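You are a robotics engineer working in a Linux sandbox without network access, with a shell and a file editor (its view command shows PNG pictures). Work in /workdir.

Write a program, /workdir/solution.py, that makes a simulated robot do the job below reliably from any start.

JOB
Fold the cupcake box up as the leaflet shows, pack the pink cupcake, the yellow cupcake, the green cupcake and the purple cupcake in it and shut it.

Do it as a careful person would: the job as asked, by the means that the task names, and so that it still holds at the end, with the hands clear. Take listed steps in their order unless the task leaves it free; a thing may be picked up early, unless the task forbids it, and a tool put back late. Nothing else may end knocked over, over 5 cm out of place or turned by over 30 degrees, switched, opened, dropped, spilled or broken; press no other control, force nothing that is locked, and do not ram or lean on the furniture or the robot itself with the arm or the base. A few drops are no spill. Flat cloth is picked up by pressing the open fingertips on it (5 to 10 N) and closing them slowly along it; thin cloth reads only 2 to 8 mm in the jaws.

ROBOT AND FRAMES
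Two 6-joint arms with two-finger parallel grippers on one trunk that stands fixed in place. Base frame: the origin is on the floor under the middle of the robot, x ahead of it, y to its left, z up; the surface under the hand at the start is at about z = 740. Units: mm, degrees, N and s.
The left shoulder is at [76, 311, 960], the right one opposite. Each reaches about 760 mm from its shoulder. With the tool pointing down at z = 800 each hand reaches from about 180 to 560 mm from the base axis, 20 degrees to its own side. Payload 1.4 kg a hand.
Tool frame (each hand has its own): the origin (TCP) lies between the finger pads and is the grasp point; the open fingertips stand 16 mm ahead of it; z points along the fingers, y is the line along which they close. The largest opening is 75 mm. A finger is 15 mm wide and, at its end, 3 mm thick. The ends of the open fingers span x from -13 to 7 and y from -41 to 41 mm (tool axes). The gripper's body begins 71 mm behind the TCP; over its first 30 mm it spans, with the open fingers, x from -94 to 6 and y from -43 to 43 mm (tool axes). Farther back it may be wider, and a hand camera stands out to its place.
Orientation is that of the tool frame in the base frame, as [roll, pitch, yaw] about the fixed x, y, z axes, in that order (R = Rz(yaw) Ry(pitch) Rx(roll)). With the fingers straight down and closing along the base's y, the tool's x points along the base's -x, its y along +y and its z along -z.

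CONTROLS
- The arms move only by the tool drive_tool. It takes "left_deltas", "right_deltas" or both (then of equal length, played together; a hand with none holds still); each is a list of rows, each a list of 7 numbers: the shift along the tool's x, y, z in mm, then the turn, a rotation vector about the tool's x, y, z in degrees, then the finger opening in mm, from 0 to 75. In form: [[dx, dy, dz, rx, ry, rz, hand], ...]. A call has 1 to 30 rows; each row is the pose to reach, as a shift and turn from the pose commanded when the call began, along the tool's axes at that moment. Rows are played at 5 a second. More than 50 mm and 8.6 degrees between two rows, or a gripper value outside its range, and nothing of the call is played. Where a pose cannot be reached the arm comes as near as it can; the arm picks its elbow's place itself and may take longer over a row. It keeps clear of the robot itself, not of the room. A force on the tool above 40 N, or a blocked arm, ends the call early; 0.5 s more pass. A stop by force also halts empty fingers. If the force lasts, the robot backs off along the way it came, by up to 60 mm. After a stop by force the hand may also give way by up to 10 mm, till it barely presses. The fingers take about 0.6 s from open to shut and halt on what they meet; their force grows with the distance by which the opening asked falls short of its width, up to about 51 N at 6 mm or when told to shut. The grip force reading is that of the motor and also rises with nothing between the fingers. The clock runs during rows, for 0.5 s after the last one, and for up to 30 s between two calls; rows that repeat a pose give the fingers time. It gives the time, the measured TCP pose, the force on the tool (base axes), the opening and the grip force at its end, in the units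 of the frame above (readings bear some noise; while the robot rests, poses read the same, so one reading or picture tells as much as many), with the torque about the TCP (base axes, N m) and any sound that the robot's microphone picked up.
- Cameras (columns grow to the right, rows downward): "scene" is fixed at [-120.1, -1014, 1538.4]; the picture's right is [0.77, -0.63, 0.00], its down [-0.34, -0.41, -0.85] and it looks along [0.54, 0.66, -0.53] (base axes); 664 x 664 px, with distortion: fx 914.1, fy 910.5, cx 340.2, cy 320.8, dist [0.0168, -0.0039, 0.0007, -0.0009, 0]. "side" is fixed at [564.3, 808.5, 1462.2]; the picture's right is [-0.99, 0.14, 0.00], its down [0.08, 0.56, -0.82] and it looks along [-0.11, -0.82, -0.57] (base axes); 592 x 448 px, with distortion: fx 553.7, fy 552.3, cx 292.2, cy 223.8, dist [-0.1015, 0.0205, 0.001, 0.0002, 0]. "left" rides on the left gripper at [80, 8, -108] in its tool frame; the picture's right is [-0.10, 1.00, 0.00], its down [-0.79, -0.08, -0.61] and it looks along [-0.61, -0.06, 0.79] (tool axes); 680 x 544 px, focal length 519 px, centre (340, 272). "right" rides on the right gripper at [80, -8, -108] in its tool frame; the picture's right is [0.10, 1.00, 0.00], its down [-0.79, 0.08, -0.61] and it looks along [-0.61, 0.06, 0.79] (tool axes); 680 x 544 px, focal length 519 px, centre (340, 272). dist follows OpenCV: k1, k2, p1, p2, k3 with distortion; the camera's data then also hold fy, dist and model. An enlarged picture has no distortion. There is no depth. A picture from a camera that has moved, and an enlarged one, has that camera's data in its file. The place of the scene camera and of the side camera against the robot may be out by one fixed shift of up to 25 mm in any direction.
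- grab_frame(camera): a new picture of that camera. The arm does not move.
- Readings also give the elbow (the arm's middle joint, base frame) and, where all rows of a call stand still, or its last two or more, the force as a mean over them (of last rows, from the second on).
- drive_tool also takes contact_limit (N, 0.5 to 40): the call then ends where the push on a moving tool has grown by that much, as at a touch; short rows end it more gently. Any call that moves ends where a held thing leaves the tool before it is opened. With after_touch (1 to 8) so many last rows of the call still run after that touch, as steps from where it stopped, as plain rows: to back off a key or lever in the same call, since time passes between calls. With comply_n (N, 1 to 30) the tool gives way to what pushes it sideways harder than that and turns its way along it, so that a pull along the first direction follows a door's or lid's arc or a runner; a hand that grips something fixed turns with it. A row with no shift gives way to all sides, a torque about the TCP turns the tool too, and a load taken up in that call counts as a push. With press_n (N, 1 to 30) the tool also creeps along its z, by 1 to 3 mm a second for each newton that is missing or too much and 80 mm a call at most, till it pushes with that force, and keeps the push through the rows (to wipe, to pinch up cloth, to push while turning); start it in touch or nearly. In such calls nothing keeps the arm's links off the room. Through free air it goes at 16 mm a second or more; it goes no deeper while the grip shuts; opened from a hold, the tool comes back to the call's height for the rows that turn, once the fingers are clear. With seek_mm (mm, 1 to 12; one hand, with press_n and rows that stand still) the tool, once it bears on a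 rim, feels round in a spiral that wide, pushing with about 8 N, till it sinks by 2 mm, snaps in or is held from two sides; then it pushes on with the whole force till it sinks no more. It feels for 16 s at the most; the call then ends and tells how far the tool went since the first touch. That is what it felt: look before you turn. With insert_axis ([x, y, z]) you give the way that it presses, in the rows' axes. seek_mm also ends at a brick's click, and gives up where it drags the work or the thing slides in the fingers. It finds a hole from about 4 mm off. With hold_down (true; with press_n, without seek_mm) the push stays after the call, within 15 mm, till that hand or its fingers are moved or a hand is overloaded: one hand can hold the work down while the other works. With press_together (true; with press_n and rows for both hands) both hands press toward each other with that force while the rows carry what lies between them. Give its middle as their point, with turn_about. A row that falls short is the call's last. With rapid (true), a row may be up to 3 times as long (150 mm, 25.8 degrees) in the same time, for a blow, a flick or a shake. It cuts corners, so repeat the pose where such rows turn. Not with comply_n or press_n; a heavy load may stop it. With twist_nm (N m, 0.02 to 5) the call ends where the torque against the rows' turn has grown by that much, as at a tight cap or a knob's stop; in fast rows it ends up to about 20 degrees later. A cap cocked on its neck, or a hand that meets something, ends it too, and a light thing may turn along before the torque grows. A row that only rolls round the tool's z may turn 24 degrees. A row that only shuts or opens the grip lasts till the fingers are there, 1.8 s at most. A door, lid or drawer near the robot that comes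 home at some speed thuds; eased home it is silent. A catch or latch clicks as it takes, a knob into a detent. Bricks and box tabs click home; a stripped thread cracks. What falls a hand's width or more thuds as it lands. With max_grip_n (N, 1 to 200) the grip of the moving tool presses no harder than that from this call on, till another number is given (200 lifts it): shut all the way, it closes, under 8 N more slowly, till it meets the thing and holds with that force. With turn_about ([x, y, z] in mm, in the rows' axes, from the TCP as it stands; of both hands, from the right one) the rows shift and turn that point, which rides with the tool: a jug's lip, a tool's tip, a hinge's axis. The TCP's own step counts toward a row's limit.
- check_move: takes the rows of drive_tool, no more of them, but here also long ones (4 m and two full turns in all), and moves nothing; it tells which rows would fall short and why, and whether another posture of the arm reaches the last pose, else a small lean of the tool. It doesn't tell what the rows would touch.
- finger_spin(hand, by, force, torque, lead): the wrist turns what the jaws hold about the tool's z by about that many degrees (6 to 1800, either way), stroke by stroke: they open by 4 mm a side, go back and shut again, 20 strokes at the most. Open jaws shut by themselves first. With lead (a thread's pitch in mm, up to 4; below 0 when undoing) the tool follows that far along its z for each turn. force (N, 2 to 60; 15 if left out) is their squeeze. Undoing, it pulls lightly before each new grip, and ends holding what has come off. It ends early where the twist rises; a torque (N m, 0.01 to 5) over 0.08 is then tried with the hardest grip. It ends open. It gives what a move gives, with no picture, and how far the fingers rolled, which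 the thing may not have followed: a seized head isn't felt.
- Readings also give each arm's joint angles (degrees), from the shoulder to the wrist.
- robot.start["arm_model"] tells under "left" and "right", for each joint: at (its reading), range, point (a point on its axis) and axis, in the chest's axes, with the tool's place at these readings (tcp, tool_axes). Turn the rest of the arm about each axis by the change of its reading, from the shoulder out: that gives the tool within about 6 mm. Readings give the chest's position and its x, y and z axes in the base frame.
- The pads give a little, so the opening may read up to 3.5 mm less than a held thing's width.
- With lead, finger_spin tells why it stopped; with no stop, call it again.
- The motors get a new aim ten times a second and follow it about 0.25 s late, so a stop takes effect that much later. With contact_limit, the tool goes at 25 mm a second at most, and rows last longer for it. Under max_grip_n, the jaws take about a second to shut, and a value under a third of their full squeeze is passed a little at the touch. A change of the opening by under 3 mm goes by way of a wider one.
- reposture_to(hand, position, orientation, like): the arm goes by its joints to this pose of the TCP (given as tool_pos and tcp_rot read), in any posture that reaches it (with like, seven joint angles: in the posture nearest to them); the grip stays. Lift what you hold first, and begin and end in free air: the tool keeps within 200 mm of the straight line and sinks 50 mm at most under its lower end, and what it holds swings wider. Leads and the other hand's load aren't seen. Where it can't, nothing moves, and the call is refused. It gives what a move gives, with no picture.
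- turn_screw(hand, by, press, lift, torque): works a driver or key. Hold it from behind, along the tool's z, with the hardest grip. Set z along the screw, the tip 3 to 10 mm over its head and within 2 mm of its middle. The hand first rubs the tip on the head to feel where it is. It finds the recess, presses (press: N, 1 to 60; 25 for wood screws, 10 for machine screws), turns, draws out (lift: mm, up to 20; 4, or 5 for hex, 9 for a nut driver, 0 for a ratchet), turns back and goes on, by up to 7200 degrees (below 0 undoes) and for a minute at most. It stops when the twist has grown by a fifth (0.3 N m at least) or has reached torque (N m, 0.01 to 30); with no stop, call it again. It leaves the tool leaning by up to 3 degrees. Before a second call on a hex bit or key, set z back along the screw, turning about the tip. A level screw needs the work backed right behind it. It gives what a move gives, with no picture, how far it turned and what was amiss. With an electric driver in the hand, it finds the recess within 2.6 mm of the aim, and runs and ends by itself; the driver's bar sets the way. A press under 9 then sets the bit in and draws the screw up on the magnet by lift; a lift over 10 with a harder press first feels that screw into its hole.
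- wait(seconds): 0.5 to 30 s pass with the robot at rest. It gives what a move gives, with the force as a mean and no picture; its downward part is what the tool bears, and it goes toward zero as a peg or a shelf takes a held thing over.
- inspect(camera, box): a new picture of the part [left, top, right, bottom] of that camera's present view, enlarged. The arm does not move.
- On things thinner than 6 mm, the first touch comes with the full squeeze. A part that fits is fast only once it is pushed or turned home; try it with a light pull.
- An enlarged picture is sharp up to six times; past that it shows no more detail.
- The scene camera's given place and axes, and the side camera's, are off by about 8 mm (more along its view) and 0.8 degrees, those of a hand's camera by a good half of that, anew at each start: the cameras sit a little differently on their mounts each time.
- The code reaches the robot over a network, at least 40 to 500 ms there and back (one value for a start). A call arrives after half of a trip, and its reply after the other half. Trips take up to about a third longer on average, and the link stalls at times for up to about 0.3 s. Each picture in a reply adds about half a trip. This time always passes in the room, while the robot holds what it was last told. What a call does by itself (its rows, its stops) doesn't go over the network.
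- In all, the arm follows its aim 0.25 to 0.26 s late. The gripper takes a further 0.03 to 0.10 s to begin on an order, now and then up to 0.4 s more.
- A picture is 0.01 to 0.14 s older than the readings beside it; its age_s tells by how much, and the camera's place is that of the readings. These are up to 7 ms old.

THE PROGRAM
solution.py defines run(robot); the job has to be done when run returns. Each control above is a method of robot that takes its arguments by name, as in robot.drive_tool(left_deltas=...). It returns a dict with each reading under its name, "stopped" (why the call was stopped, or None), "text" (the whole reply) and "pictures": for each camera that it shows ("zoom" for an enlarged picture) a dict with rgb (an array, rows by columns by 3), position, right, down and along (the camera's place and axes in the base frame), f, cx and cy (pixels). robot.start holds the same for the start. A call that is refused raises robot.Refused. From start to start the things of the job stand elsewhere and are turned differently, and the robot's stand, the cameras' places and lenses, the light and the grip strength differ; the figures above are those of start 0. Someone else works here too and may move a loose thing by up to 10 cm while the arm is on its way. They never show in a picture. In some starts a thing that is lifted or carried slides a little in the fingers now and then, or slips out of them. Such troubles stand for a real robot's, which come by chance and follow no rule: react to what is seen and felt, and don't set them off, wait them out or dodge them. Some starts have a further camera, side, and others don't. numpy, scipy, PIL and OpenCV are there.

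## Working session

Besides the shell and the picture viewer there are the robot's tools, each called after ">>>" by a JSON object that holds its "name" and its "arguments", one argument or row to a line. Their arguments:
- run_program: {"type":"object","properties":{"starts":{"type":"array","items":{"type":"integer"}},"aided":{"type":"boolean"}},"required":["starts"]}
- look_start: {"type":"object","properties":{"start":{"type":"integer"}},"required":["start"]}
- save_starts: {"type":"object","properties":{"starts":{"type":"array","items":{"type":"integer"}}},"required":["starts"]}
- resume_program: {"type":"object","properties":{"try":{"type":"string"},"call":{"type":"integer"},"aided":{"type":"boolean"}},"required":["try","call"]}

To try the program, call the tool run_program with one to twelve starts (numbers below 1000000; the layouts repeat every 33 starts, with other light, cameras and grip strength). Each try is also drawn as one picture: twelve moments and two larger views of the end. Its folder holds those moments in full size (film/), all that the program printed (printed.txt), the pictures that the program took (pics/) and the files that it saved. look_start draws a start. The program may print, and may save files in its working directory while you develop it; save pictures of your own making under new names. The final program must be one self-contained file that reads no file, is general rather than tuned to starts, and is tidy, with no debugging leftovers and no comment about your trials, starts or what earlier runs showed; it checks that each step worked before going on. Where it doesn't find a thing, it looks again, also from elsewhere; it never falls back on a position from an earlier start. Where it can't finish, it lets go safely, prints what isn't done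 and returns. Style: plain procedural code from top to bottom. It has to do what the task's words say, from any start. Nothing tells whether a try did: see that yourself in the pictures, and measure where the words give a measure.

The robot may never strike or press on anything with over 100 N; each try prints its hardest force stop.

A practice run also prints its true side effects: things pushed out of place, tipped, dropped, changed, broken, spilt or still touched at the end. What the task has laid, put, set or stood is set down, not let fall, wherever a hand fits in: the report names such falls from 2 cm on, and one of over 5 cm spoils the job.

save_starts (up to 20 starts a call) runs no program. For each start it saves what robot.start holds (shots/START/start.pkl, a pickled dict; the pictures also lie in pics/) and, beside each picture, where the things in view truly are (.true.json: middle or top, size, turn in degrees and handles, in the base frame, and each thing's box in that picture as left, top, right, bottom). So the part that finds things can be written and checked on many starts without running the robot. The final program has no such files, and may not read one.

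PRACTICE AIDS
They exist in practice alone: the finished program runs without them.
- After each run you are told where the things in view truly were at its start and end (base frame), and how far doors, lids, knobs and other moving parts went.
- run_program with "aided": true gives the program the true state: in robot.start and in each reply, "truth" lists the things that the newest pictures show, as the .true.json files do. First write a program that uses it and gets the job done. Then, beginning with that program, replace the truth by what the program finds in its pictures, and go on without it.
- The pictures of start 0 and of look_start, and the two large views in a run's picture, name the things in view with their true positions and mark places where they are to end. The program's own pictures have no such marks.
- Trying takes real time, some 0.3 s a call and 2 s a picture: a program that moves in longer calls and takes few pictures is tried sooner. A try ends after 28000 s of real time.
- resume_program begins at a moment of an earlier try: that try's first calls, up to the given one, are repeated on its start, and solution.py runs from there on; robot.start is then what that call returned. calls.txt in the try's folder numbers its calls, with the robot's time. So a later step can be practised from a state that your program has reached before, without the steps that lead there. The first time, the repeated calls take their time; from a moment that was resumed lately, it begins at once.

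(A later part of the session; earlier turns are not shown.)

```bash
cd /workdir && cat src/f_job.py src/f_k_look.py dev/h.py
```

```text
# ---------------------------------------------------------------- the first look round

def calibration_poses(hand, place, count=6):
    """Poses, far apart in the joints, from which a hand's camera sees much of the blank's outline."""
    B = place_pose(place)
    outline = apply(B, np.vstack([points for name, (points, _) in EDGES.items() if name not in ("base", "back", "lid")]))[::5]
    poses = np.vstack([viewpoints(hand, apply(B, [0, y, 0]), d) for y in (-120, 0, 120, 240) for d in (300, 380, 480)])
    tips, balls = tip_of(poses), arm_balls(hand, joints_at(hand, poses))
    poses = poses[(tips[:, 2] > TABLE_Z + 110) & (tips[:, 1] * SIDE[hand] > -160) & (tips[:, 0] > 225) & (room_around(balls).min(-1) > 30.0)]
    C = poses @ ARM[hand]["mount"]
    local = np.einsum("nji,nkj->nki", C[:, :3, :3], outline[None] - C[:, None, :3, 3])
    u, v = (np.abs(local[..., 0]) / np.maximum(local[..., 2], 1.0), local[..., 1] / np.maximum(local[..., 2], 1.0))
    shown = (u < 0.61) & (v > -0.49) & (v < 0.24) & ~((v > -0.19) & (u > 0.22) & (u < 0.52 + v))
    merit = np.minimum(shown.mean(1), 0.6) - (tip_of(poses)[:, 2] - TABLE_Z) / 1000.0
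    poses = poses[np.argsort(-merit)[:(merit > merit.max() - 0.2).sum()]]
    q, chosen = joint_angles(hand, poses), [0]
    while len(chosen) < count:
        chosen.append(int(np.linalg.norm((q[:, None] - q[chosen]) * [1, 1, 1, 1, 1, 0.5], axis=-1).min(1).argmax()))
    return poses[sorted(chosen, key=lambda i: q[i, 5])]


def sight_blank(view, place):
    """The camera's pose in the blank's frame, or None if the blank does not fit this view."""
    found = find_blank([view], place, 110.0, place[2] + np.arange(-10, 11, 2))[0]
    fitted = dict(view)
    return inverse(place_pose(found)) @ fitted["C"] if fit_camera(fitted, found) else None


def spot_blank(robot):
    """Finds the flat blank, from other places if the first views do not show it. Returns the views."""
    views = []
    for target in (BOX["place"][:2], (450, -300), (450, 200), (600, 0)):
        for hand in SIDE:
            park(robot, hand, np.array([*target, TABLE_Z], float))
        views += [grab(robot, camera) for camera in CAMERAS]
        BOX["place"], fit = find_blank(views)
        log("blank", BOX["place"], "%.2f" % fit)
        if fit > 0.45:
            return views
    raise Trouble("the flat box is not to be seen")


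def survey(robot):
    """Finds the blank, the table and the cupcakes, and uses the blank to learn how the arms and cameras truly stand."""
    BOX["place"], BOX["angles"] = WORK * [1, 1, 0], dict.fromkeys(CREASES, 0.0)
    first = [view_of(picture, camera) for camera, picture in CAMERAS.items() if camera not in ARM]
    for _ in range(3):
        views = spot_blank(robot)
        map_table(first + views, BOX["place"])
        sightings, tips = {}, {}
        for hand in SIDE:
            own = []
            for T in calibration_poses(hand, BOX["place"]):
                try:
                    travel(robot, hand, step(T, OPEN))
                except Trouble as trouble:
                    print("While looking round,", trouble)
                own.append(grab(robot, hand))
            park(robot, hand)
            ARM[hand]["fingers"], tips[hand] = find_fingers(own)
            views += own
            for view in views:
                if view["camera"] == hand and tips[hand] is not None:
                    view["seen"] &= ~ARM[hand]["fingers"]
            sightings[hand] = [(view, C) for view in own for C in [sight_blank(view, BOX["place"])] if C is not None]
        log("sightings", [len(own) for own in sightings.values()])
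        fixed = [view for view in views if view["camera"] not in ARM]
        again = [grab(robot, view["camera"]) for view in first]
        if way_length(find_blank(fixed)[0], find_blank(again)[0]) < 25.0 and min(map(len, sightings.values())) >= 3:
            break
    else:
        raise Trouble("the cameras could not be matched to the flat box")
    BOX["place"] = calibrate(sightings, tips, BOX["place"])
    for camera in {view["camera"] for view in first}:
        view = enlarge(robot, camera, surroundings(60.0))
        C = view and sight_blank(view, BOX["place"])
        log(camera, C is not None)
        if C is not None:
            FIXED[camera] = place_pose(BOX["place"]) @ C @ inverse(view["given"])
    views += first + again
    for view in views:
        view["C"] = true_camera(view["camera"], view["given"])
    map_table(views, BOX["place"])
    for colour in FROSTING:
        spot = find_cake(views, colour)
        if spot is None:
            spot_cake(robot, colour)
        else:
            CAKES[colour] = spot
    map_table(views, BOX["place"])


# ---------------------------------------------------------------- the job

TILT = 55.0
UPRIGHT = 87.0  # a side wall that leans out more holds its ears too high for the front wall to roll over them


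def let_go(robot):
    """Opens each hand that is at work and draws it back along its fingers."""
    for hand in SIDE:
        if ARM[hand]["watches"] is None:
            T, opening = tool_pose(hand), min(OPEN, jaw_gap(hand) + 14.0)
            try:
                drive(robot, hand, [step(T, opening)], rest=3, max_grip_n=200)
                drive(robot, hand, [step(raised(hand, T @ shift(-UP * 60.0), 0.0), opening)], 0.3)
            except Trouble as trouble:
                print("While letting go,", trouble)


def persist(robot, tries, done, act, *arguments):
    """Acts, and looks at the result, till it is as it should be."""
    BOX["shunned"] = []
    for _ in range(tries):
        if done():
            return
        try:
            act(robot, *arguments)
        except Trouble as trouble:
            print("Trying again:", trouble); log("TROUBLE", trouble); say("state", "left", "right")
            BOX["shunned"].append(BOX["goal"])
            let_go(robot)
        look(robot)
    if not done():
        raise Trouble("it did not work in %d tries" % tries)


def bring(robot, make, *arguments, resting=((-60, 0, 0), (60, 0, 0)), then=(), states=(), suits=()):
    """Moves the box to where a task, and if it can be those that follow it, are easy. Returns the task."""
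    log("==", make.__name__, arguments, "t%.0f" % D.get("t", 0))
    for _ in range(4):
        task = make(*arguments); began = _time.time()
        needs = [off_the_robot(box_state(), *states)]
        way = best_place([*then, task], np.array(resting), [*needs, *suits])[1]
        if way is None and (then or suits):
            way = best_place([task], np.array(resting), needs)[1]
        log("   place", BOX["place"].round(), "->", way is not None and np.round(way).tolist(), "%.1fs" % (_time.time() - began))
        if way is None:
            raise Trouble("there is no room to work on the box")
        BOX["goal"] = way[-1] if way else BOX["place"]
        for goal in way:
            carry(robot, goal, 5.0)
        task = make(*arguments)
        if not way or best_way([stacked(motions) for motions in task], place_pose(BOX["place"]), SIDE)[0] > 2.0:
            return task
    raise Trouble("the box does not go where it should")


def across(name, *distances):
    return [PANELS[name]["crease"] + PANELS[name]["out"] * distance for distance in distances]


def at_angle(angle, make, name, *arguments):
    """The task as it will be when this panel stands at the angle."""
    now, BOX["angles"][name] = BOX["angles"][name], angle
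    task = make(name, *arguments)
    BOX["angles"][name] = now
    return task


def raise_flap(robot, name):
    """The next step in standing a flap up: its crease is broken, then it is folded up, then it is folded over."""
    angle, top = BOX["angles"][name], 95.0 if name == "flap" else 104.0
    missed, BOX["forked"] = BOX["forked"] == name and angle < 16.0, None
    if angle < 9.0 or missed:
        by_wall = bool(walls_to_hold())
        task = bring(robot, tilt_task if by_wall else lever_task, name, TILT, resting=across(name, 0, 30),
                     then=[at_angle(18.0, fold_task, name, top)], states=tipped(name, TILT))
        perform(robot, task, 2.0, 0.5 if by_wall else 0.25, early=by_wall)
        expect(name, 18.0)
    elif angle < 45.0:
        task, BOX["forked"] = bring(robot, fold_task, name, top, resting=across(name, -10, 10)), name
        perform(robot, task, 0.0 if name == "flap" else 5.0, feel=angle < 25.0)
        expect(name, 44.0 if name == "flap" else 58.0)
    else:
        over = min(172.0, BOX["over"][name] + (92.0 - angle) / 0.5) if name in BOX["over"] else 155.0 if name in SIDES else 172.0
        task, BOX["over"][name] = bring(robot, squeeze_task, name, over, resting=across(name, -45, 0)), over
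        perform(robot, task, 10.0, 0.3)
        expect(name, rest_after(over) + 4.0)


def stand_up(robot, name, target, act=raise_flap):
    persist(robot, 9, lambda: BOX["angles"][name] >= target, act, name)


def turn_ear(robot, name):
    perform(robot, bring(robot, ear_task, name, 155.0), 10.0)
    expect(name, 92.0)


def roll_front(robot):
    """The next step in closing the front: its crease is broken, it is rolled over the ears, and its tabs are pressed home."""
    angles = BOX["angles"]
    if angles["front"] < 5.0:
        perform(robot, bring(robot, tilt_task, "front", 32.0, resting=across("front", 0, 30), states=tipped("front", 32.0)), 2.0, early=True)
        expect("front", 14.0)
    elif angles["front"] < 75.0:
        perform(robot, bring(robot, roll_task), 0.0, 0.3, feel=angles["front"] < 15.0)
        for name, angle in (("front", 90.0), ("rim", 75.0), ("inner", 105.0)):
            expect(name, angle)
    elif BOX.pop("unseated", False):
        perform(robot, bring(robot, seat_task))
    else:
        perform(robot, bring(robot, rim_task, -76.0, 25.0), 1.0)
        BOX["latched"], BOX["unseated"] = BOX["clicks"] > 0, True
        for name in ("front", "rim", "inner"):
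            expect(name, 90.0)


def ready_lid(robot):
    """The next step in easing the lid: the back wall's crease is broken, and then the lid's."""
    if BOX["angles"]["back"] < 8.0:
        perform(robot, bring(robot, raise_task, 50.0, states=[box_state(back=25.0), box_state(back=50.0)]), 2.0)
        expect("back", 15.0)
    else:
        perform(robot, bring(robot, bend_task, states=[box_state(back=angle) for angle in (25.0, 40.0, 55.0)]), 3.0, 0.3)
        expect("back", 41.0)
        expect("lid", 10.0)


def pack(robot, colour):
    B = place_pose(BOX["place"])
    slots = [apply(B, slot) for slot in SLOTS]
    others = [spot for other, spot in CAKES.items() if other != colour]
    goal = next(slot for slot in slots if min(np.linalg.norm((slot - spot)[:2]) for spot in others) > 44.0)
    transfer(robot, colour, goal)


def close_lid(robot):
    if BOX["angles"]["lid"] < 80.0:
        shut_lid(robot, bring(robot, shut_task))
        for name, angle in (("back", 88.0), ("lid", 92.0), ("flap", 86.0)):
            expect(name, angle)
    else:
        perform(robot, bring(robot, rim_task, -71.0, 8.0), 1.0)
        BOX["pressed"] = True


def move_aside(robot, colour):
    spot = spot_aside(colour); log("aside", colour, CAKES[colour], spot)
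    if spot is not None:
        transfer(robot, colour, spot)
    BOX["aside"].add(colour)


def make_room(robot):
    for colour in sorted(CAKES, key=lambda colour: -CAKES[colour][1]):
        persist(robot, 4, lambda: colour in BOX["aside"], move_aside, colour)


def leaning_sides():
    """The side walls that are not yet upright; one that has been may sag a little."""
    BOX["upright"] |= {name for name in SIDES if BOX["angles"][name] >= UPRIGHT}
    return [name for name in SIDES if name not in BOX["upright"] or BOX["angles"][name] < UPRIGHT - 4.0]


def raise_side(robot):
    """The next step in standing the side walls up: one is raised far enough to lift the box by, then the other is done."""
    low, high = sorted(SIDES, key=BOX["angles"].get)
    if BOX["angles"][high] < 9.0:
        name = max(SIDES, key=lambda name: best_place([lever_task(name, TILT)], np.array(across(name, 0, 30)), [off_the_robot(*tipped(name, TILT))])[0])
    elif BOX["angles"][low] < 45.0:
        name = high if BOX["angles"][high] < 45.0 else low
    else:
        name = min(leaning_sides(), key=lambda name: cost_of(squeeze_task(name, 155.0)))
    raise_flap(robot, name)


def fold_sides(robot):
    persist(robot, 22, lambda: not leaning_sides(), raise_side)


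def fold_ears(robot):
    ears = [name for name in CREASES if name.endswith("ear")]
    while ears:
        ears.sort(key=lambda name: cost_of(ear_task(name, 155.0)))
        stand_up(robot, ears.pop(0), 86.0, turn_ear)


def fold_front(robot):
    persist(robot, 8, lambda: BOX.get("latched"), roll_front)


def fold_lid(robot):
    for name in sorted(("left wing", "right wing"), key=lambda name: cost_of(tilt_task(name, 55.0))):
        stand_up(robot, name, 92.0)
    stand_up(robot, "flap", 35.0)
    persist(robot, 5, lambda: BOX["angles"]["back"] > 28.0, ready_lid)


def pack_cakes(robot):
    bring(robot, shut_task, suits=[suits_packing])
    for colour in sorted(CAKES, key=lambda colour: np.linalg.norm(CAKES[colour][:2] - BOX["place"][:2])):
        persist(robot, 4, lambda: packed(colour), pack, colour)


def shut_box(robot):
    CAKES.clear()
    persist(robot, 4, lambda: BOX.get("pressed"), close_lid)


STAGES = [("find the box and the cupcakes", survey), ("make room", make_room), ("fold the sides up", fold_sides),
          ("turn the ears in", fold_ears), ("roll the front wall", fold_front), ("fold the lid's wings and flap", fold_lid),
          ("pack the cupcakes", pack_cakes), ("shut the box", shut_box)]


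# ---------------------------------------------------------------- watching the box

def expect(name, angle):
    BOX["angles"][name] = angle


def surroundings(margin):
    points = apply(place_pose(BOX["place"]), box_points(BOX["angles"]))
    return np.vstack([points + way * margin for way in (X, Y, UP / 2, -X, -Y)])


def box_views(robot):
    for hand in SIDE:
        park(robot, hand)
    points = surroundings(50.0)
    views = [grab(robot, camera) if camera in ARM else enlarge(robot, camera, points) for camera in CAMERAS]
    return [view for view in views if view is not None]

# ================= dev harness
import pickle, json, os, time as _time, traceback
np.set_printoptions(precision=1, suppress=True, linewidth=220)
LOG=open('log.txt','w')
def log(*a): print(*a,file=LOG,flush=True)
TH={}; D={'calls':0,'n':0,'real':{}}; PICS=[]
def _upd(r):
    for t in r.get('truth',[]) or []: TH[t['name'].replace('cupcake box ','')]=t
NAMES={'front wall':'front','wall top':'rim','inner wall':'inner','back wall':'back','lid':'lid','lid flap':'flap','right lid wing':'right wing','left lid wing':'left wing'}
SHORT={'front':'F','rim':'T','inner':'I','back':'B','lid':'L','flap':'P'}
def short(k): return SHORT.get(k) or ''.join(w[0] for w in k.split())
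def true_angles(): return {NAMES.get(k,k):t['now'] for k,t in TH.items() if 'now' in t}
def true_place(): b=TH['cupcake box']; return np.array([*b['centre'][:2],b['yaw']])
def tstr():
    if 'cupcake box' not in TH: return ''
    b=TH['cupcake box']; a=true_angles(); old=D.get('old',{}); s=''
    key=(*b['centre'],b['yaw'],b['tilt'])
    if key!=old.get('box'): s+='box(%d,%d,%d,%d t%d) '%key
    for k,v in a.items():
        if abs(v-old.get(k,0))>1.5: s+='%s=%.0f '%(short(k),v); old[k]=v
    for c in FROSTING:
        t=TH.get(c+' cupcake')
        if t and (np.abs(np.subtract(t['centre'],old.get(c,0))).max()>3 or abs(t['tilt']-old.get(c+'t',0))>8): old[c]=t['centre']; old[c+'t']=t['tilt']; s+='%s(%d,%d,%d t%d) '%(c[:2],*t['centre'],t['tilt'])
    old['box']=key; D['old']=old
    return s
class Proxy:
    def __init__(s,r): s.r=r; s.start=r.start; s.Refused=r.Refused; _upd(r.start)
    def __getattr__(s,n):
        f=getattr(s.r,n)
        def g(**k):
            t0=_time.time(); r=f(**k); D['calls']+=1; _upd(r); D['t']=r.get('time',D.get('t',0)); e=D['real'].setdefault(n,[0,0]); e[0]+=1; e[1]+=_time.time()-t0
            if n in('grab_frame','inspect'):
                p=r['pictures'][k['camera'] if n=='grab_frame' else 'zoom']
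                PICS.append((k['camera'],{**p,'rgb':cv2.imencode('.jpg',np.ascontiguousarray(p['rgb'][...,::-1]),[1,96])[1]},{h:{a:b for a,b in ARM[h]['reading'].items() if a not in('pictures','truth','text','arm_model')} for h in ARM}))
            if n in('drive_tool','wait'):
                odd=[l for l in r['text'].split('\n') if not l.startswith(('left_','right_','time','chest','stops so far')) and 'joints allow' not in l]
                if odd: log('   ODD',str(odd)[:200])
            return r
        return g
def nowB(): return BOX.get('W',np.eye(4)) @ place_pose(true_place())
def say(tag,*hands):
    out=[tag,'t%.0f'%D.get('t',0)]; Bi=inverse(nowB()) if 'cupcake box' in TH else np.eye(4)
    for h in hands:
        r=ARM[h]['reading']; out+=[h[0],apply(Bi,tip_of(tool_pose(h))).round(),'e',(Bi[:3,:3]@(tip_of(tool_pose(h))-tip_of(ARM[h]['step'][0]))).round(),'F',(-Bi[:3,:3]@r[h+'_wrist_force']).round(),'w%.0f'%r[h+'_opening']]
    log(*out,tstr())
GLOBALS=('ARM','CAMERAS','CAST','FIXED','BOX','MAP','CAKES','TH','D')
def slim():
    for a in ARM.values(): a['reading']={k:v for k,v in a['reading'].items() if k not in('pictures','truth')}
def mark(name):
    slim(); pickle.dump({g:globals()[g] for g in GLOBALS},open('ck_%s.pkl'%name,'wb')); log('MARK',name,'call',D['calls'],'t%.0f'%D['t'],{k:(v[0],int(v[1])) for k,v in D['real'].items()},'cpu %.0f'%_time.process_time())
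def restore(run,name):
    for g,v in pickle.load(open('/workdir/runs/%s/ck_%s.pkl'%(run,name),'rb')).items(): globals()[g].update(v)
def dump(tag,**extra):
    slim(); D['n']+=1
    pickle.dump({'pics':list(PICS),'ARM':{h:{**a,'fingers':None if a['fingers'] is None else np.packbits(a['fingers'])} for h,a in ARM.items()},'CAST':CAST,'FIXED':FIXED,'BOX':BOX,'CAKES':CAKES,'TH':TH,'D':D,**extra},open('%s%03d.pkl'%(tag,D['n']),'wb')); PICS.clear()
def truth_look(robot):
    if PICS: dump('other')
    box_views(robot); dump('look',before=D.get('before'))
    if TH['cupcake box']['centre'][2]<700 or D['t']-D.get('t0',0)>D.get('limit',1300): raise RuntimeError('cut off')
    take_truth(); say('look n%d c%d'%(D['n'],D['calls']))
def take_truth():
    B=nowB(); BOX['place']=np.array([B[0,3],B[1,3],bearing(B[:3,0])]); BOX['angles'].update(true_angles()); D['before']=(BOX['place'].copy(),dict(BOX['angles']))
def at_look(robot,run,n):
    restore(run,'0'); d=pickle.load(open('/workdir/runs/%s/look%03d.pkl'%(run,n),'rb'))
    for a in d['ARM'].values():
        if a['fingers'] is not None: a['fingers']=np.unpackbits(a['fingers']).reshape(544,680)>0
    for g in GLOBALS: globals()[g].update(d.get(g,{}))
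    BOX.setdefault('upright',set()); D['t0']=D['t']; robot=Proxy(robot); take_truth(); return robot
def zoom(robot,name,point,r=45,cams=('scene','side')):
    for c in cams:
        v=grab(robot,c) if c in ARM else enlarge(robot,c,point+r*np.vstack([np.eye(3),-np.eye(3)]))
        if v is not None: cv2.imwrite('z_%s_%s.jpg'%(name,c),np.clip(v['rgb'][...,::-1],0,255))
def go(robot,first=0,last=99,run=None,name=None):
    robot=Proxy(robot)
    if run: restore(run,name or str(first-1)); _upd(robot.start)
    else: start_arms(robot)
    try:
        for i,(what,f) in list(enumerate(STAGES))[first:last+1]:
            D['t0']=D.get('t',0); f(robot)
            if i==0:
                dump('survey')
                if TH:
                    BOX['W']=place_pose(BOX['place'])@inverse(place_pose(true_place())); log('place',BOX['place'],'true',true_place(),{c[:2]:(CAKES[c]-apply(BOX['W'],TH[c+' cupcake']['centre']))[:2].round().tolist() for c in CAKES if c+' cupcake' in TH})
                for h in SIDE: log(h,ARM[h]['offsets'],ARM[h]['base'][:3,3])
            mark(str(i))
    except Trouble as e: log('FAILED',what,e); say('end','left','right'); mark('end')
    except Exception: log(traceback.format_exc())
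```

```bash
cd /workdir && cat src/f_act.py
```

```text
# ---------------------------------------------------------------- motions at the box

GRIPS = [(slant, camera) for slant in (-22, -10, 5, 20, 35) for camera in (1, -1)]
LENGTH = {name: float(((panel["outline"] - panel["crease"]) @ panel["out"]).max()) for name, panel in PANELS.items()}


BOUNDS = {name: (panel["outline"].min(0) - UP * CARD / 2, panel["outline"].max(0) + UP * CARD / 2) for name, panel in PANELS.items()}
# Balls (tool x, y from the pad, z, radius) that cover a finger.
BLADE = np.array([[x, thick / 2, z, radius] for z, thick, radius in ((10, 4, 5), (0, 5, 5), (-10, 6, 5), (-20, 9, 6), (-31, 13, 7), (-44, 18, 9), (-60, 24, 12))
                  for x in np.linspace(6.5 - radius, z - 22.5 + 1.4 * radius, 2 + (10 - z) // 15)])


def box_state(move=np.eye(4), **changes):
    return move, {**BOX["angles"], **changes}


def clearance(motions, states, touched=(), phases=slice(None), cakes=()):
    """How far the hand keeps off the cakes and off the box in each of its states; the fingers may meet the touched panels."""
    T, opening = stacked([motion[phases] for motion in motions])[:2]
    fingers = [(BLADE[:, :3] + Y * opening[..., None, None] / 2) * [1, side, 1] for side in (1, -1)]
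    body = np.broadcast_to(HULL[:-1], opening.shape + HULL[:-1].shape)
    points = np.concatenate([body, *fingers], -2) @ np.swapaxes(T[..., :3, :3], -1, -2) + T[..., None, :3, 3]
    radii = np.r_[RADII[:len(HULL) - 1], BLADE[:, 3], BLADE[:, 3]]
    gaps = np.full(len(motions), 99.0)
    for cake in cakes:
        gaps = np.minimum(gaps, (np.linalg.norm(points - cake - UP * CAKE, axis=-1) - radii - CAKE).min((1, 2)))
    for move, angles in states:
        for name, (low, high) in BOUNDS.items():
            frame = move @ folded(name, angles)
            local = apply(inverse(frame), points)
            gap = np.linalg.norm(np.maximum(np.maximum(low - local, local - high), 0.0), axis=-1) - radii
            lying = frame[2, 2] > 0.98 and apply(frame, high)[2] < 15.0
            gaps = np.minimum(gaps, gap[..., :len(HULL) - 1 if lying or name in touched else None].min((1, 2)))
    return gaps


def clear_of(motions, *states_and_limits):
    """The motions that keep off the box, or else those that come nearest to it."""
    gaps = clearance(motions, *states_and_limits)
    log("   best gap %.0f" % gaps.max()) if gaps.max() < 0 else None
    return [motion for motion, gap in zip(motions, gaps) if gap >= min(5.0, gaps.max() - 2.0)]


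def crease_frame(name, along=0.0):
    """A frame on a panel's crease: x is the way out when the panel lies flat, z the way that it folds."""
    panel = PANELS[name]
    frame = pose(np.stack([panel["out"], -panel["axis"], UP], 1), panel["crease"] - panel["axis"] * along)
    return folded(panel["parent"], BOX["angles"]) @ frame


def framed(frame, motion):
    return [moved(frame, phase) for phase in motion]


def ray(angle):
    return X * cos(angle) + UP * sin(angle)


def finger_step(point, lean, grip, opening, force=NO_FORCE, finger=1):
    """A step, in a crease's frame, with the end of the outer (1) or inner (-1) finger's pad at the point.

    The tool leans outwards; grip gives its slant along the crease, towards its camera, and the camera's side."""
    back, (slant, camera) = ray(90.0 - lean), grip
    T = tool(point + back * 6.5 * abs(sin(slant)), -back * cos(slant) - Y * camera * sin(slant), Y * camera)
    sign = finger * np.sign(T[0, 1])
    return step(shift(-sign * opening / 2 * T[:3, 1]) @ T, opening, force, sign)


def rest_after(angle):
    """About where a crease springs back to after it was folded this far."""
    return 0.56 * angle - 6.0


def fold_motion(length, angle, top, grip):
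    """Slips a finger under a raised flap, pinches it and turns it about its crease."""
    lean = float(np.clip(70.0 - angle, 90.0 - top, 45.0))
    back, level = ray(90.0 - lean), 90.0 - lean
    clearance = np.clip(length * sin(angle) / 3.0 - 1.0, 1.5, 4.0)
    held = min(20.0, (length * sin(angle) - 3.0 * sin(lean) - clearance) / cos(lean) / cos(level - angle))

    def fork(opening, offset=NO_FORCE):
        point = length * ray(angle) + 1.5 * ray(angle - 90.0) - back * held * cos(level - angle)
        return finger_step(point + offset, lean, grip, opening)

    def pinch(a, opening=0.0, force=0.0, lift=0.0):
        return finger_step((length - held) * ray(a) + opening / 2 * ray(a - 90.0) + UP * lift, 90.0 - a, grip, opening, -UP * force)

    rest = rest_after(top) + 10.0
    return [[fork(30.0, X * 22.0 + back * 50.0 + UP * 5.0), fork(30.0, X * 22.0 + back * 12.0)],
            [fork(30.0, X * 22.0), fork(30.0, -X)],
            [fork(opening) for opening in (24.0, 18.0, 13.0, 9.0, 5.0, 0.0)],
            [pinch(a, force=4.0) for a in np.linspace(level, top, 5)],
            [pinch((top + rest) / 2, force=1.0), pinch(rest), pinch(rest, 36.0), pinch(rest, 36.0, lift=50.0)]]


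def fold_task(name, top):
    frame = crease_frame(name) @ shift(-X * 6.0)
    motions = [framed(frame, fold_motion(LENGTH[name], BOX["angles"][name], top, grip)) for grip in GRIPS[:8]]
    return [clear_of(motions, [box_state(**{name: 0.0})])]


def straddle(grip, height, lean, opening, inside, force=NO_FORCE):
    """A step with the jaws astride the front wall, the inner finger this far inside it."""
    return finger_step(np.array([-inside - 3.0, 0.0, height]) + 3.0 * ray(-lean), lean, grip, opening, force, -1)


def seat_phases(grip):
    """The jaws close on both front walls; then they hold lightly and slide down, which puts the tabs into their slots."""
    return [[straddle(grip, 17.0, 0.0, 25.0, 23.5, -UP * 3.0), straddle(grip, 19.0, 0.0, 0.0, 3.3, -UP * 2.0)],
            [straddle(grip, 12.0, 0.0, 0.0, 3.3, -UP * 12.0), straddle(grip, 12.0, 0.0, 0.0, 3.3)],
            [straddle(grip, 12.0, 0.0, 25.0, 15.8), straddle(grip, 15.0, 0.0, OPEN, 60.0), straddle(grip, 90.0, 0.0, OPEN, 60.0)]]


def roll_motion(angle, bend, grip):
    """Stands the front wall up and rolls the inner wall over the ears.

    While the two are in line, the inner finger does it; if the inner wall is bent over, the outer one stands the wall up."""
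    def push(point, lean, opening, force=NO_FORCE):
        return finger_step(point + 3.0 * ray(-lean), lean, grip, opening, force, -1)

    def under(a, offset=NO_FORCE, force=0.0):
        return push(112.0 * ray(a) + 3.5 * ray(a - 90.0) - held * ray(40.0) + offset, 50.0, 0.0, force * ray(a + 90.0))

    def behind(a, offset=NO_FORCE, force=0.0):
        return finger_step(28.0 * ray(a) + 1.5 * ray(a - 90.0) + offset, 46.0, grip, OPEN, force * ray(a + 90.0))

    held = min(22.0, (112.0 * sin(angle) - 8.0) / sin(40.0))
    roll = [push(np.array([-3.0, 0.0, 55.0]) + 38.0 * ray(a), 42.0, opening, 3.5 * ray(a + 90.0) - X)
            for a, opening in ((120.0, 50.0), (150.0, 55.0), (178.0, 60.0))]
    if bend < 45.0 or angle < 35.0:
        start = [[under(angle, X * 25.0 + ray(40.0) * 40.0 + UP * 20.0)], [under(angle, X * 25.0), under(angle, -X * 2.0)]]
        work = [under(a, force=2.5) for a in np.linspace(angle, max(angle, 40.0), 3)[1:]]
        work += [push(92.0 * ray(a) + 1.5 * ray(a - 90.0), lean, opening, 2.5 * ray(a + 90.0))
                 for a, lean, opening in ((56.0, 46.0, 0.0), (73.0, 42.0, 0.0), (90.0, 42.0, 45.0))] + roll
    else:
        start = [[behind(angle, X * 22.0 + ray(44.0) * 75.0)], [behind(angle, X * 15.0), behind(angle)]]
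        work = [behind((angle + 90.0) / 2, force=3.0), behind(90.0, force=6.0), roll[-1]]
    down = [straddle(grip, *state, -UP * 6.0 - X) for state in ((48.0, 25.0, 46.0, 38.0), (35.0, 12.0, 42.0, 38.0), (16.0, 0.0, 42.0, 39.0))]
    return [*start, [], work, [], down, *seat_phases(grip)]


def roll_task():
    angles = BOX["angles"]
    motions = [framed(crease_frame("front"), roll_motion(angles["front"], angles["rim"] + angles["inner"], grip)) for grip in GRIPS[2:8]]
    return [motions, clear_of([motion for x in (-30, 0, 30) for y in (18, 28, 38) for motion in press_motions([x, y, CARD], -UP * 18.0, 0.35)], [box_state()])]


def seat_task():
    return [[framed(crease_frame("front"), [[straddle(grip, 90.0, 0.0, 60.0, 45.0)], [straddle(grip, 40.0, 0.0, 60.0, 45.0)], [], [], [],
                                            [straddle(grip, 18.0, 0.0, 50.0, 40.0)], *seat_phases(grip)]) for grip in GRIPS[2:8]]]


def squeeze_motion(length, angle, top, grip):
    """Folds a standing wall over: the inner finger holds the floor down while the outer one closes on the wall and presses it."""
    inside = min(69.0 - length * cos(angle), 62.0)
    top = min(top, 125.0 + math.degrees(math.asin(min(1.0, (inside - 8.0) * cos(35.0) / length))))

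    def thumb(lean, opening, offset=NO_FORCE, force=0.0):
        return finger_step(np.array([-inside, 0.0, CARD / 2]) + offset, -lean, grip, opening, -UP * force - X * 4.0 * (opening < 45.0), -1)

    def gap(a, lean):
        if a < 90.0 + lean:
            return (inside + length * cos(a)) * cos(lean) + length * sin(a) * sin(lean) + 1.5
        return (inside * sin(a) + 1.5 - 1.5 * cos(a)) / sin(a - lean)

    leans = {a: min(np.interp(a, [min(angle, 70.0), 112.0], [0.0, 35.0]), bearing([inside + 0.78 * length * cos(a), 0.78 * length * sin(a)]))
             for a in np.linspace(angle, top, 10)}
    return [[thumb(0.0, OPEN, X * 6.0 + UP * (length + 25.0)), thumb(0.0, OPEN, X * 6.0 + UP * 14.0)],
            [thumb(0.0, OPEN, UP * 8.0 - X * 2.0), thumb(0.0, OPEN), thumb(0.0, OPEN, force=18.0)], [],
            [thumb(lean, min(OPEN, gap(a, lean) - 1.5), force=18.0) for a, lean in leans.items()],
            [thumb(35.0, 50.0, force=18.0), thumb(10.0, OPEN, force=12.0), thumb(5.0, OPEN), thumb(5.0, OPEN, X * 15.0 + UP * (length + 25.0))]]


def squeeze_task(name, top):
    motions = [framed(crease_frame(name), squeeze_motion(LENGTH[name], BOX["angles"][name], top, grip)) for grip in GRIPS[2:]]
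    return [clear_of(motions, [box_state(**{name: 0.0})])]


def pinch_pose(point, way, slant, camera):
    """The tool reaching along way over a flat panel's edge, with its tips at the point and a finger on either face."""
    return tool(point, rot(UP * slant * camera) @ way, np.cross(UP, way) * camera)


def pinch_motion(poses, back=(), opening=40.0, aside=0.0, force=NO_FORCE):
    """Pinches a panel with the tool at the first pose, takes it through the rest (with a force) and back, and lets go.

    While it is free, the panel's edge stands aside along the tool's y."""
    first, last = (T @ shift(Y * aside) for T in (poses[0], [*poses, *back][-1]))
    return [[step(first @ shift(-UP * 50.0), opening)], [step(first, opening)], [step(poses[0], 0.0)],
            [step(T, 0.0, force * i / (len(poses) - 1)) for i, T in enumerate(poses)][1:],
            [step(T, 0.0) for T in back] + [step(last, opening), step(last @ shift(-UP * 50.0), opening)]]


def wall_motion(wall, along, grip, moves, angles, undo, force):
    """Takes a standing wall by its top, and the box through these moves with the wall at these angles."""
    poses = [M @ folded(wall, {**BOX["angles"], wall: a}) @ wall_pinch(wall, along, *grip) for M, a in zip(moves, angles)]
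    aside = apply(inverse(poses[0]) @ folded(wall, BOX["angles"]), tip_of(wall_pinch(wall, along, *grip, 5.0)))[1]
    return pinch_motion(poses, poses[::-1] if undo else (), aside=aside, force=force)


def wall_pinch(name, along, slant, camera, depth=20.0):
    panel = PANELS[name]
    middle = panel["crease"] + UP * (3.3 if name == "front" else 0.0)
    return pinch_pose(middle + panel["out"] * (LENGTH[name] - depth) + np.abs(panel["axis"]) * along, -panel["out"], slant, camera)


def walls_to_hold():
    """The walls by which the box can be taken."""
    angles = BOX["angles"]
    return [name for name in SIDES if 40.0 < angles[name] < 115.0] + ["front"] * (angles["inner"] > 70.0)


def wall_motions(walls, alongs, moves, unfold=0.0, undo=False, force=NO_FORCE):
    motions = []
    for wall in walls:
        angles = (90.0 if wall == "front" else 93.0 if BOX["angles"][wall] > 75.0 else 80.0) - np.linspace(0.0, unfold, len(moves))
        motions += clear_of([wall_motion(wall, along, grip, moves, angles, undo, force) for along in alongs for grip in GRIPS],
                            [box_state()], [wall, "rim", "inner"] + ["left front ear", "right front ear"] * (wall == "front"), slice(3))
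    return motions


def press_motions(point, force, along=0.0, leans=(14, 24, 34, 44)):
    """Ways to hold the card down at a point with the shut fingertips; the force leans by a share of the tool's lean."""
    motions = []
    for lean, way in [(0, 0)] + [(lean, way) for lean in leans for way in range(0, 360, 45)]:
        for roll in range(0, 360, 90):
            T = tool(point, -UP * cos(lean) - heading(way) * sin(lean), heading(way + roll))
            T = shift(UP * (np.abs(T[2, :2]) @ [6.5, 3.0])) @ T
            above = [step(shift(UP * height) @ T, 0.0) for height in (65.0, 35.0, 10.0)]
            push = force + heading(way) * force[2] * sin(lean * along)
            motions.append([above, [step(T, 0.0), step(T, 0.0, push)], [], [], [step(T, 0.0), above[0]]])
    return motions


def drag_motions(moves, points):
    """Ways to slide the flat card through these moves with the shut fingertips pressed on it at one of the points."""
    motions = []
    for point in np.column_stack([points, np.full(len(points), CARD)]):
        path = np.array([apply(move, point) for move in moves])
        pulls = np.gradient(path, axis=0) * 4.0 * (len(path) - 1) / max(np.linalg.norm(np.diff(path, axis=0), axis=1).sum(), 10.0)
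        if map_value("table", apply(place_pose(BOX["place"]), path)).min() > 12.0:
            for above, press, _, _, leave in press_motions(point, -UP * 7.0, leans=(16, 32)):
                work = [step(shift(spot - point) @ press[0][0], 0.0, pull - UP * 7.0) for spot, pull in zip(path, pulls)]
                motions.append([above, press, [], work, moved(shift(path[-1] - point), leave)])
    return motions


def rim_task(y, force):
    """Presses on the rolled wall's top, with the fingertips' long side across it."""
    motions = press_motions(np.array([0.0, y, 58.0]), -UP * force)
    return [[motion for motion in motions if abs(motion[1][0][0][1, 0]) > 0.7 and motion[1][0][0][2, 2] < -0.96]]


def hold_flat(name, top, sideways=0.0):
    """Ways to hold a flap on the table, clear of the rest of the box as it is tilted about the flap's crease."""
    panel = PANELS[name]
    point = panel["crease"] + panel["out"] * LENGTH[name] * 0.55 + UP * CARD / 2
    points = [point + X * 45.0, point - X * 45.0] if name == "front" else [point]
    return clear_of([motion for point in points for motion in press_motions(point, -UP * 17.0 - panel["out"] * sideways, 0.35)],
                    tipped(name, top)[1::2])


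def lift_motion(length, top, grip):
    """Lifts the edge of a flat part, length beyond the crease, by the friction of the shut tips pushing against it."""
    def at(angle, gap=0.0, height=0.0, push=0.0, down=0.0):
        return finger_step(ray(angle) * (length + 3.0 + gap) + UP * (height - 1.2), -14.0, grip, 0.0, -ray(angle) * push - UP * down)

    arc = [at(a, push=6.5) for a in np.linspace(0.0, top, 8)]
    leave = [at(top * 0.7, push=6.0), at(top * 0.35, push=4.0), at(top * 0.3), at(top * 0.3, 20.0), at(top * 0.3, 20.0, 40.0)]
    return [[at(0.0, 12.0, 50.0)], [at(0.0, 12.0), at(0.0, 12.0, down=5.0), at(0.0, push=8.5, down=5.0)], [], arc, leave]


def lever_task(name, top):
    """Breaks a side wall's crease: one hand holds the wall down, the other lifts the far edge of the flat card."""
    frame = crease_frame(name) @ turn(NO_FORCE, UP * 180.0)
    length = 2.0 * abs(PANELS[name]["crease"][0]) + LENGTH[name]
    return [[framed(frame, lift_motion(length, top, grip)) for grip in GRIPS[:8]],
            hold_flat(name, top, 3.0)]


def tipped(name, top):
    """The states of the box while it is tilted about a flap's crease."""
    panel = PANELS[name]
    return [box_state(turn(panel["crease"], -panel["axis"] * a), **{name: a}) for a in np.linspace(0.0, top, 6)]


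def tilt_task(name, top):
    """Breaks a flap's crease: one hand holds the flap down, the other lifts the box by a standing wall."""
    moves, side = [move for move, _ in tipped(name, top)], name in SIDES
    force = moves[-1][:3, :3] @ (PANELS[name]["out"] * 5.0 + UP * 2.0) * side
    motions = wall_motions(walls_to_hold(), (30, 55) if name == "front" else (-40, 40), moves, 0.7 * top * side, True, force)
    return [motions, hold_flat(name, top)]


def ear_task(name, top):
    """One hand pinches an ear from above and turns it inwards, the other keeps the box from turning along."""
    panel, angle = PANELS[name], BOX["angles"][name]
    up = PANELS[panel["parent"]]["out"]
    motions = []
    for slant, camera in GRIPS[:8]:
        T = pinch_pose(panel["crease"] + panel["out"] * 42.0 + up * 4.0, -up, slant, camera)
        poses = [folded(name, {panel["parent"]: 94.0, name: a}) @ T for a in [*np.linspace(angle, top, 8), (top + 90.0) / 2, min(top, 90.0)]]
        motions.append(pinch_motion(poses[:8], poses[8:], 30.0, force=-up * 1.5))
    places = [(0, 190), (0, 270)] if "front" in name else [(0, -170), (0, 310), (-50 * up[0], -120)]
    return [motions, clear_of([motion for x, y in places for motion in press_motions([x, y, CARD], -UP * 10.0)], [box_state()])]


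def raise_task(top):
    """Breaks the back wall's crease: one hand holds the tray down, the other lifts the lid by a wing."""
    motions = []
    for wing, ahead in (("left wing", -1), ("right wing", 1)):
        for camera, slant in ((1, 35), (-1, 35), (1, 22), (-1, 22), (-ahead, 44)):
            poses = [folded(wing, {**BOX["angles"], "back": angle}) @ wall_pinch(wing, 15.0, slant * camera * ahead, camera)
                     for angle in [*np.linspace(BOX["angles"]["back"], top, 6), top * 0.7, rest_after(top)]]
            motions.append(pinch_motion(poses[:6], poses[6:], 30.0))
    return [motions, clear_of([motion for x in (-25, 25) for motion in press_motions([x, -10.0, CARD], -UP * 14.0, 0.35)], [box_state()])]


def lid_point(back, lid, radius, off=0.0):
    """A point off the lid's outer face, in the frame of the back wall's crease."""
    return LENGTH["back"] * ray(back) + radius * ray(back + lid) + (1.5 + off) * ray(back + lid - 90.0)


def lid_step(back, lid, radius, lean, grip, force=0.0, off=0.0):
    push = force * ray(back + lid + 90.0) - X * 0.5 * (30.0 < lid < 70.0)
    return finger_step(lid_point(back, lid, radius, off) + 3.0 * ray(-lean), lean, grip, 0.0, push, -1)


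def bend_motion(back, lid, grip):
    """The shut fingers slip under the lid's end, stand the back wall up against the ears and break the lid's crease."""
    def under(angle, offset=NO_FORCE, force=0.0):
        point = lid_point(angle, lid, LENGTH["lid"] + 1.5) + 7.0 * ray(-50.0) - held * ray(40.0) + offset
        return finger_step(point, 50.0, grip, 0.0, force * ray(angle + 90.0), -1)

    held = min(22.0, (lid_point(back, lid, LENGTH["lid"])[2] - 6.5) / sin(40.0))
    stand = [under(angle, force=0.8) for angle in np.linspace(back, max(back, 42.0 - lid), 3)[1:]]
    stand += [lid_step(*state, 130.0, 48.0, grip, force) for *state, force in ((65.0, lid, 1.0), (88.0, lid, 1.0), (90.0, 14.0, 2.3), (90.0, 26.0, 1.5))]
    leave = [lid_step(*state, 130.0, 50.0, grip, 0.0, off) for *state, off in ((70.0, 16.0, 0.0), (50.0, 10.0, 0.0), (40.0, 6.0, 15.0))]
    return [[under(back, X * 25.0 + ray(40.0) * 40.0 + UP * 30.0)], [under(back, X * 25.0), under(back, -X * 2.0)], [],
            stand, leave + [step(shift(X * 40.0 + UP * 40.0) @ leave[-1][0], 0.0)]]


def bend_task():
    angles = BOX["angles"]
    holds = [motion for x in (-40, -20, 20, 40) for y in (-30, -15, 0) for motion in press_motions([x, y, CARD], -UP * 16.0, 0.35)]
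    return [[framed(crease_frame("back"), bend_motion(angles["back"], angles["lid"], grip)) for grip in GRIPS[:8]],
            clear_of(holds, [box_state(back=90.0, lid=12.0)])]


def tuck_states(flap):
    """The lid's and its flap's angle while the flap is tucked in, and the force that the flap then takes."""
    states = [(61.0, flap), (63.0, (2.0 * flap + 108.0) / 3.0), (65.0, (flap + 216.0) / 3.0), (67.0, 108.0), (74.0, 106.0), (81.0, 104.0)]
    return [(lid, angle, min(5.0, (angle - flap) / 11.0)) for lid, angle in states]


def shut_motion(back, lid, flap, grip):
    """The shut fingers push the lid over; then one stays on it while the other backs the box up against the tucking hand."""
    def astride(angle, forward=0.0, down=1.2, behind=3.5, height=43.0):
        point = lid_point(90.0, angle, 55.0) + X * 2.0
        span = X * behind + UP * height - point
        return finger_step(point, bearing([span[0], -span[2]]), grip, np.linalg.norm(span), -X * forward - UP * down, -1)

    near = lid_step(back, lid, 130.0, 50.0, grip, off=25.0)
    over = [lid_step(max(back, 62.0), lid + 3.0, 110.0, 50.0, grip, 0.7), lid_step(max(back, 76.0), lid + 10.0, 80.0, 48.0, grip, 0.9),
            lid_step(90.0, max(lid + 10.0, 28.0), 65.0, 45.0, grip, 1.2), lid_step(90.0, max(lid, 56.0), 55.0, 20.0, grip, 1.5)]
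    return [[step(shift(X * 30.0 + UP * 50.0) @ near[0], 0.0)], [near, lid_step(back, lid, 130.0, 50.0, grip, off=4.0)],
            over + [astride(57.0, 0.8, 1.2, 16.0, 66.0), astride(58.0, 0.8, 1.2, 14.0), astride(58.0, 0.8)],
            [astride(angle, 0.8 + 0.6 * force * sin(angle + bent - 90.0)) for angle, bent, force in tuck_states(flap)] + [astride(83.0, 0.5, 4.0)],
            [astride(85.0, 0.0, 5.0, 15.0), astride(85.0, 0.0, 0.0, 15.0), step(shift(UP * 60.0) @ astride(85.0, behind=15.0)[0], OPEN)]]


def tuck_motion(flap, grip):
    """The shut fingers back the front wall up while the lid comes over, and then push the lid's flap in behind it."""
    def at(point, force=NO_FORCE):
        return finger_step(point + X * 3.0, 40.0, grip, 0.0, force, -1)

    def on_flap(lid, angle, force=0.0, off=0.0):
        root = X * (LENGTH["lid"] * sin(lid) - 163.0) + UP * (LENGTH["back"] + LENGTH["lid"] * cos(lid))
        return at(root + 30.0 * ray(90.0 - lid - angle) + (1.5 + off) * ray(180.0 - lid - angle), force * ray(-lid - angle))

    return [[at(X * 40.0 + UP * 100.0), at(X * 15.0 + UP * 42.0)], [at(X * 1.5 + UP * 42.0)],
            [at(X * 45.0 + UP * 50.0), at(X * 55.0 + UP * 150.0), on_flap(58.0, flap, off=18.0)],
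            [on_flap(*state) for state in tuck_states(flap)] + [at(X * 3.0 + UP * 70.0)],
            [at(X * 45.0 + UP * 110.0)]]


def shut_task():
    back, lid, flap = (BOX["angles"][name] for name in ("back", "lid", "flap"))
    return [[framed(crease_frame("back"), shut_motion(back, lid, flap, grip)) for grip in GRIPS[:8]],
            [framed(crease_frame("front"), tuck_motion(flap, grip)) for grip in GRIPS[:8]]]


# ---------------------------------------------------------------- carrying the motions out

def hold_still(robot, seconds):
    while seconds >= 0.5:
        robot.wait(seconds=min(seconds, 30.0))
        seconds -= 30.0


def make_way(robot, hand):
    if ARM[hand]["watches"] is None:
        park(robot, hand)


def lowest(T, opening):
    return apply(T, [[x, side * (opening / 2 + y), 16.0] for x in (-6.5, 6.5) for y in (0.0, 3.0) for side in (-1, 1)])[:, 2].min()


def feel_table(robot, hand, target):
    """Touches the table below a step. Returns how much higher the arm's readings put it than it is."""
    T, opening, _, finger = target
    if map_value("table", tip_of(T)[None])[0] < 25.0:
        return 0.0
    T = shift(UP * (TABLE_Z - lowest(T, opening))) @ T
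    drive(robot, hand, [step(shift(UP * 8.0) @ T, opening)], 0.3)
    drive(robot, hand, [step(T, opening, -UP * 5.0, finger)], 0.12, rest=1); log("   felt %.1f" % (lowest(tool_pose(hand), opening) - TABLE_Z))
    return float(np.clip(lowest(tool_pose(hand), opening) - TABLE_Z + 0.7, -6.0, 6.0))


def perform(robot, task, hold=0.0, pace=0.5, early=False, feel=False):
    """Does a task: the worker comes near, takes hold, works and leaves, while the helper, if any, holds the box down.

    With early the helper lets go first; with feel the worker feels for the table before it slips under the card."""
    hand, (above, near, take, work, leave, *alone), *help = prepare(task)
    helper = OTHER[hand]
    make_way(robot, helper)
    if help:
        make_way(robot, hand)
        travel(robot, helper, help[0][0][0])
        drive(robot, helper, help[0][0][1:], 0.6)
        drive(robot, helper, help[0][1], 0.2); say("hold", helper)
    travel(robot, hand, above[0])
    drive(robot, hand, above[1:], 0.6)
    if feel:
        lift = shift(UP * feel_table(robot, hand, near[0]))
        near, take, work = (moved(lift, phase) for phase in (near, take, work))
    drive(robot, hand, near, 0.18); say("near", hand)
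    if take:
        drive(robot, hand, take, 0.2, rest=3); say("take", hand)
    drive_together(robot, {hand: work, helper: help[0][3]} if help and help[0][3] else {hand: work}, pace); say("work", hand, *[helper] * len(help))
    hold_still(robot, hold)
    if early:
        drive(robot, hand, leave[:1], rest=2)
        drive(robot, helper, help[0][4], 0.3)
    drive(robot, hand, leave, 0.5); say("left", hand)
    if help and not early:
        drive(robot, helper, help[0][4], 0.3)
    for steps, squeeze in zip(alone, (200, 200, 8, 200)):
        make_way(robot, helper)
        drive(robot, hand, steps, 0.25, rest=4, max_grip_n=squeeze); say("alone", hand)
    park(robot, hand)


def shut_lid(robot, task):
    hand, (above, near, over, follow, press), (beside, back_up, reach, tuck, away) = prepare(task)
    helper = OTHER[hand]
    make_way(robot, hand)
    travel(robot, helper, beside[0])
    drive(robot, helper, beside[1:] + back_up, 0.25); say("hold", helper)
    travel(robot, hand, above[0])
    drive(robot, hand, near + over, 0.22); say("over", hand)
    drive(robot, helper, reach, 0.4); say("reach", helper)
    drive_together(robot, {hand: follow, helper: tuck}, 0.15); say("tuck", hand, helper)
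    drive(robot, helper, away, 0.4)
    drive(robot, hand, press, 0.2); say("press", hand)


def carry_tasks(way):
    """Tasks that take the box some of this way, the best first: by a wall that stands, or else by pressing on the card."""
    here = BOX["place"]
    for share in (1.0, 0.7, 0.5, 0.3):
        parts = [way * share]
        if not walls_to_hold() and np.linalg.norm(way[:2]) > 25.0:
            parts.append(way * share * [1, 1, 0])
        for part in parts:
            moves = [inverse(place_pose(here)) @ place_pose(here + part * t) for t in np.linspace(0, 1, 7)]
            if walls_to_hold():
                yield part, [wall_motions(walls_to_hold(), (-35, 35), moves)]
            elif abs(part[2]) < 3.0:
                yield part, [drag_motions(moves, [(0, 30)])]
            else:
                yield part, [drag_motions(moves, [(50, -110), (-50, -110), (0, -165)]), drag_motions(moves, [(50, 110), (-50, 110), (0, 200), (0, 275)])]
                yield part, [drag_motions(moves, [(105 * side, y) for y in (-110, 0, 110)]) for side in (-1, 1)]


def carry(robot, goal, tolerance):
    """Slides the box to a place, in several goes if need be."""
    for goes in range(5):
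        way = goal - BOX["place"]
        way[2] = wrap(way[2])
        if way_length(way, 0.0) < tolerance:
            return
        for part, task in carry_tasks(way):
            if all(task) and best_way([stacked(motions) for motions in task], place_pose(BOX["place"]), SIDE)[0] > 2.0:
                break
        else:
            if goes:
                return
            raise Trouble("the box cannot be moved that way")
        perform(robot, task, pace=0.5 if walls_to_hold() else 0.35)
        BOX["place"] = BOX["place"] + part; wanted = BOX["place"]
        look(robot); log("   carried", len(task), BOX["place"].round(), "for", wanted.round())
        tolerance += 30.0
```

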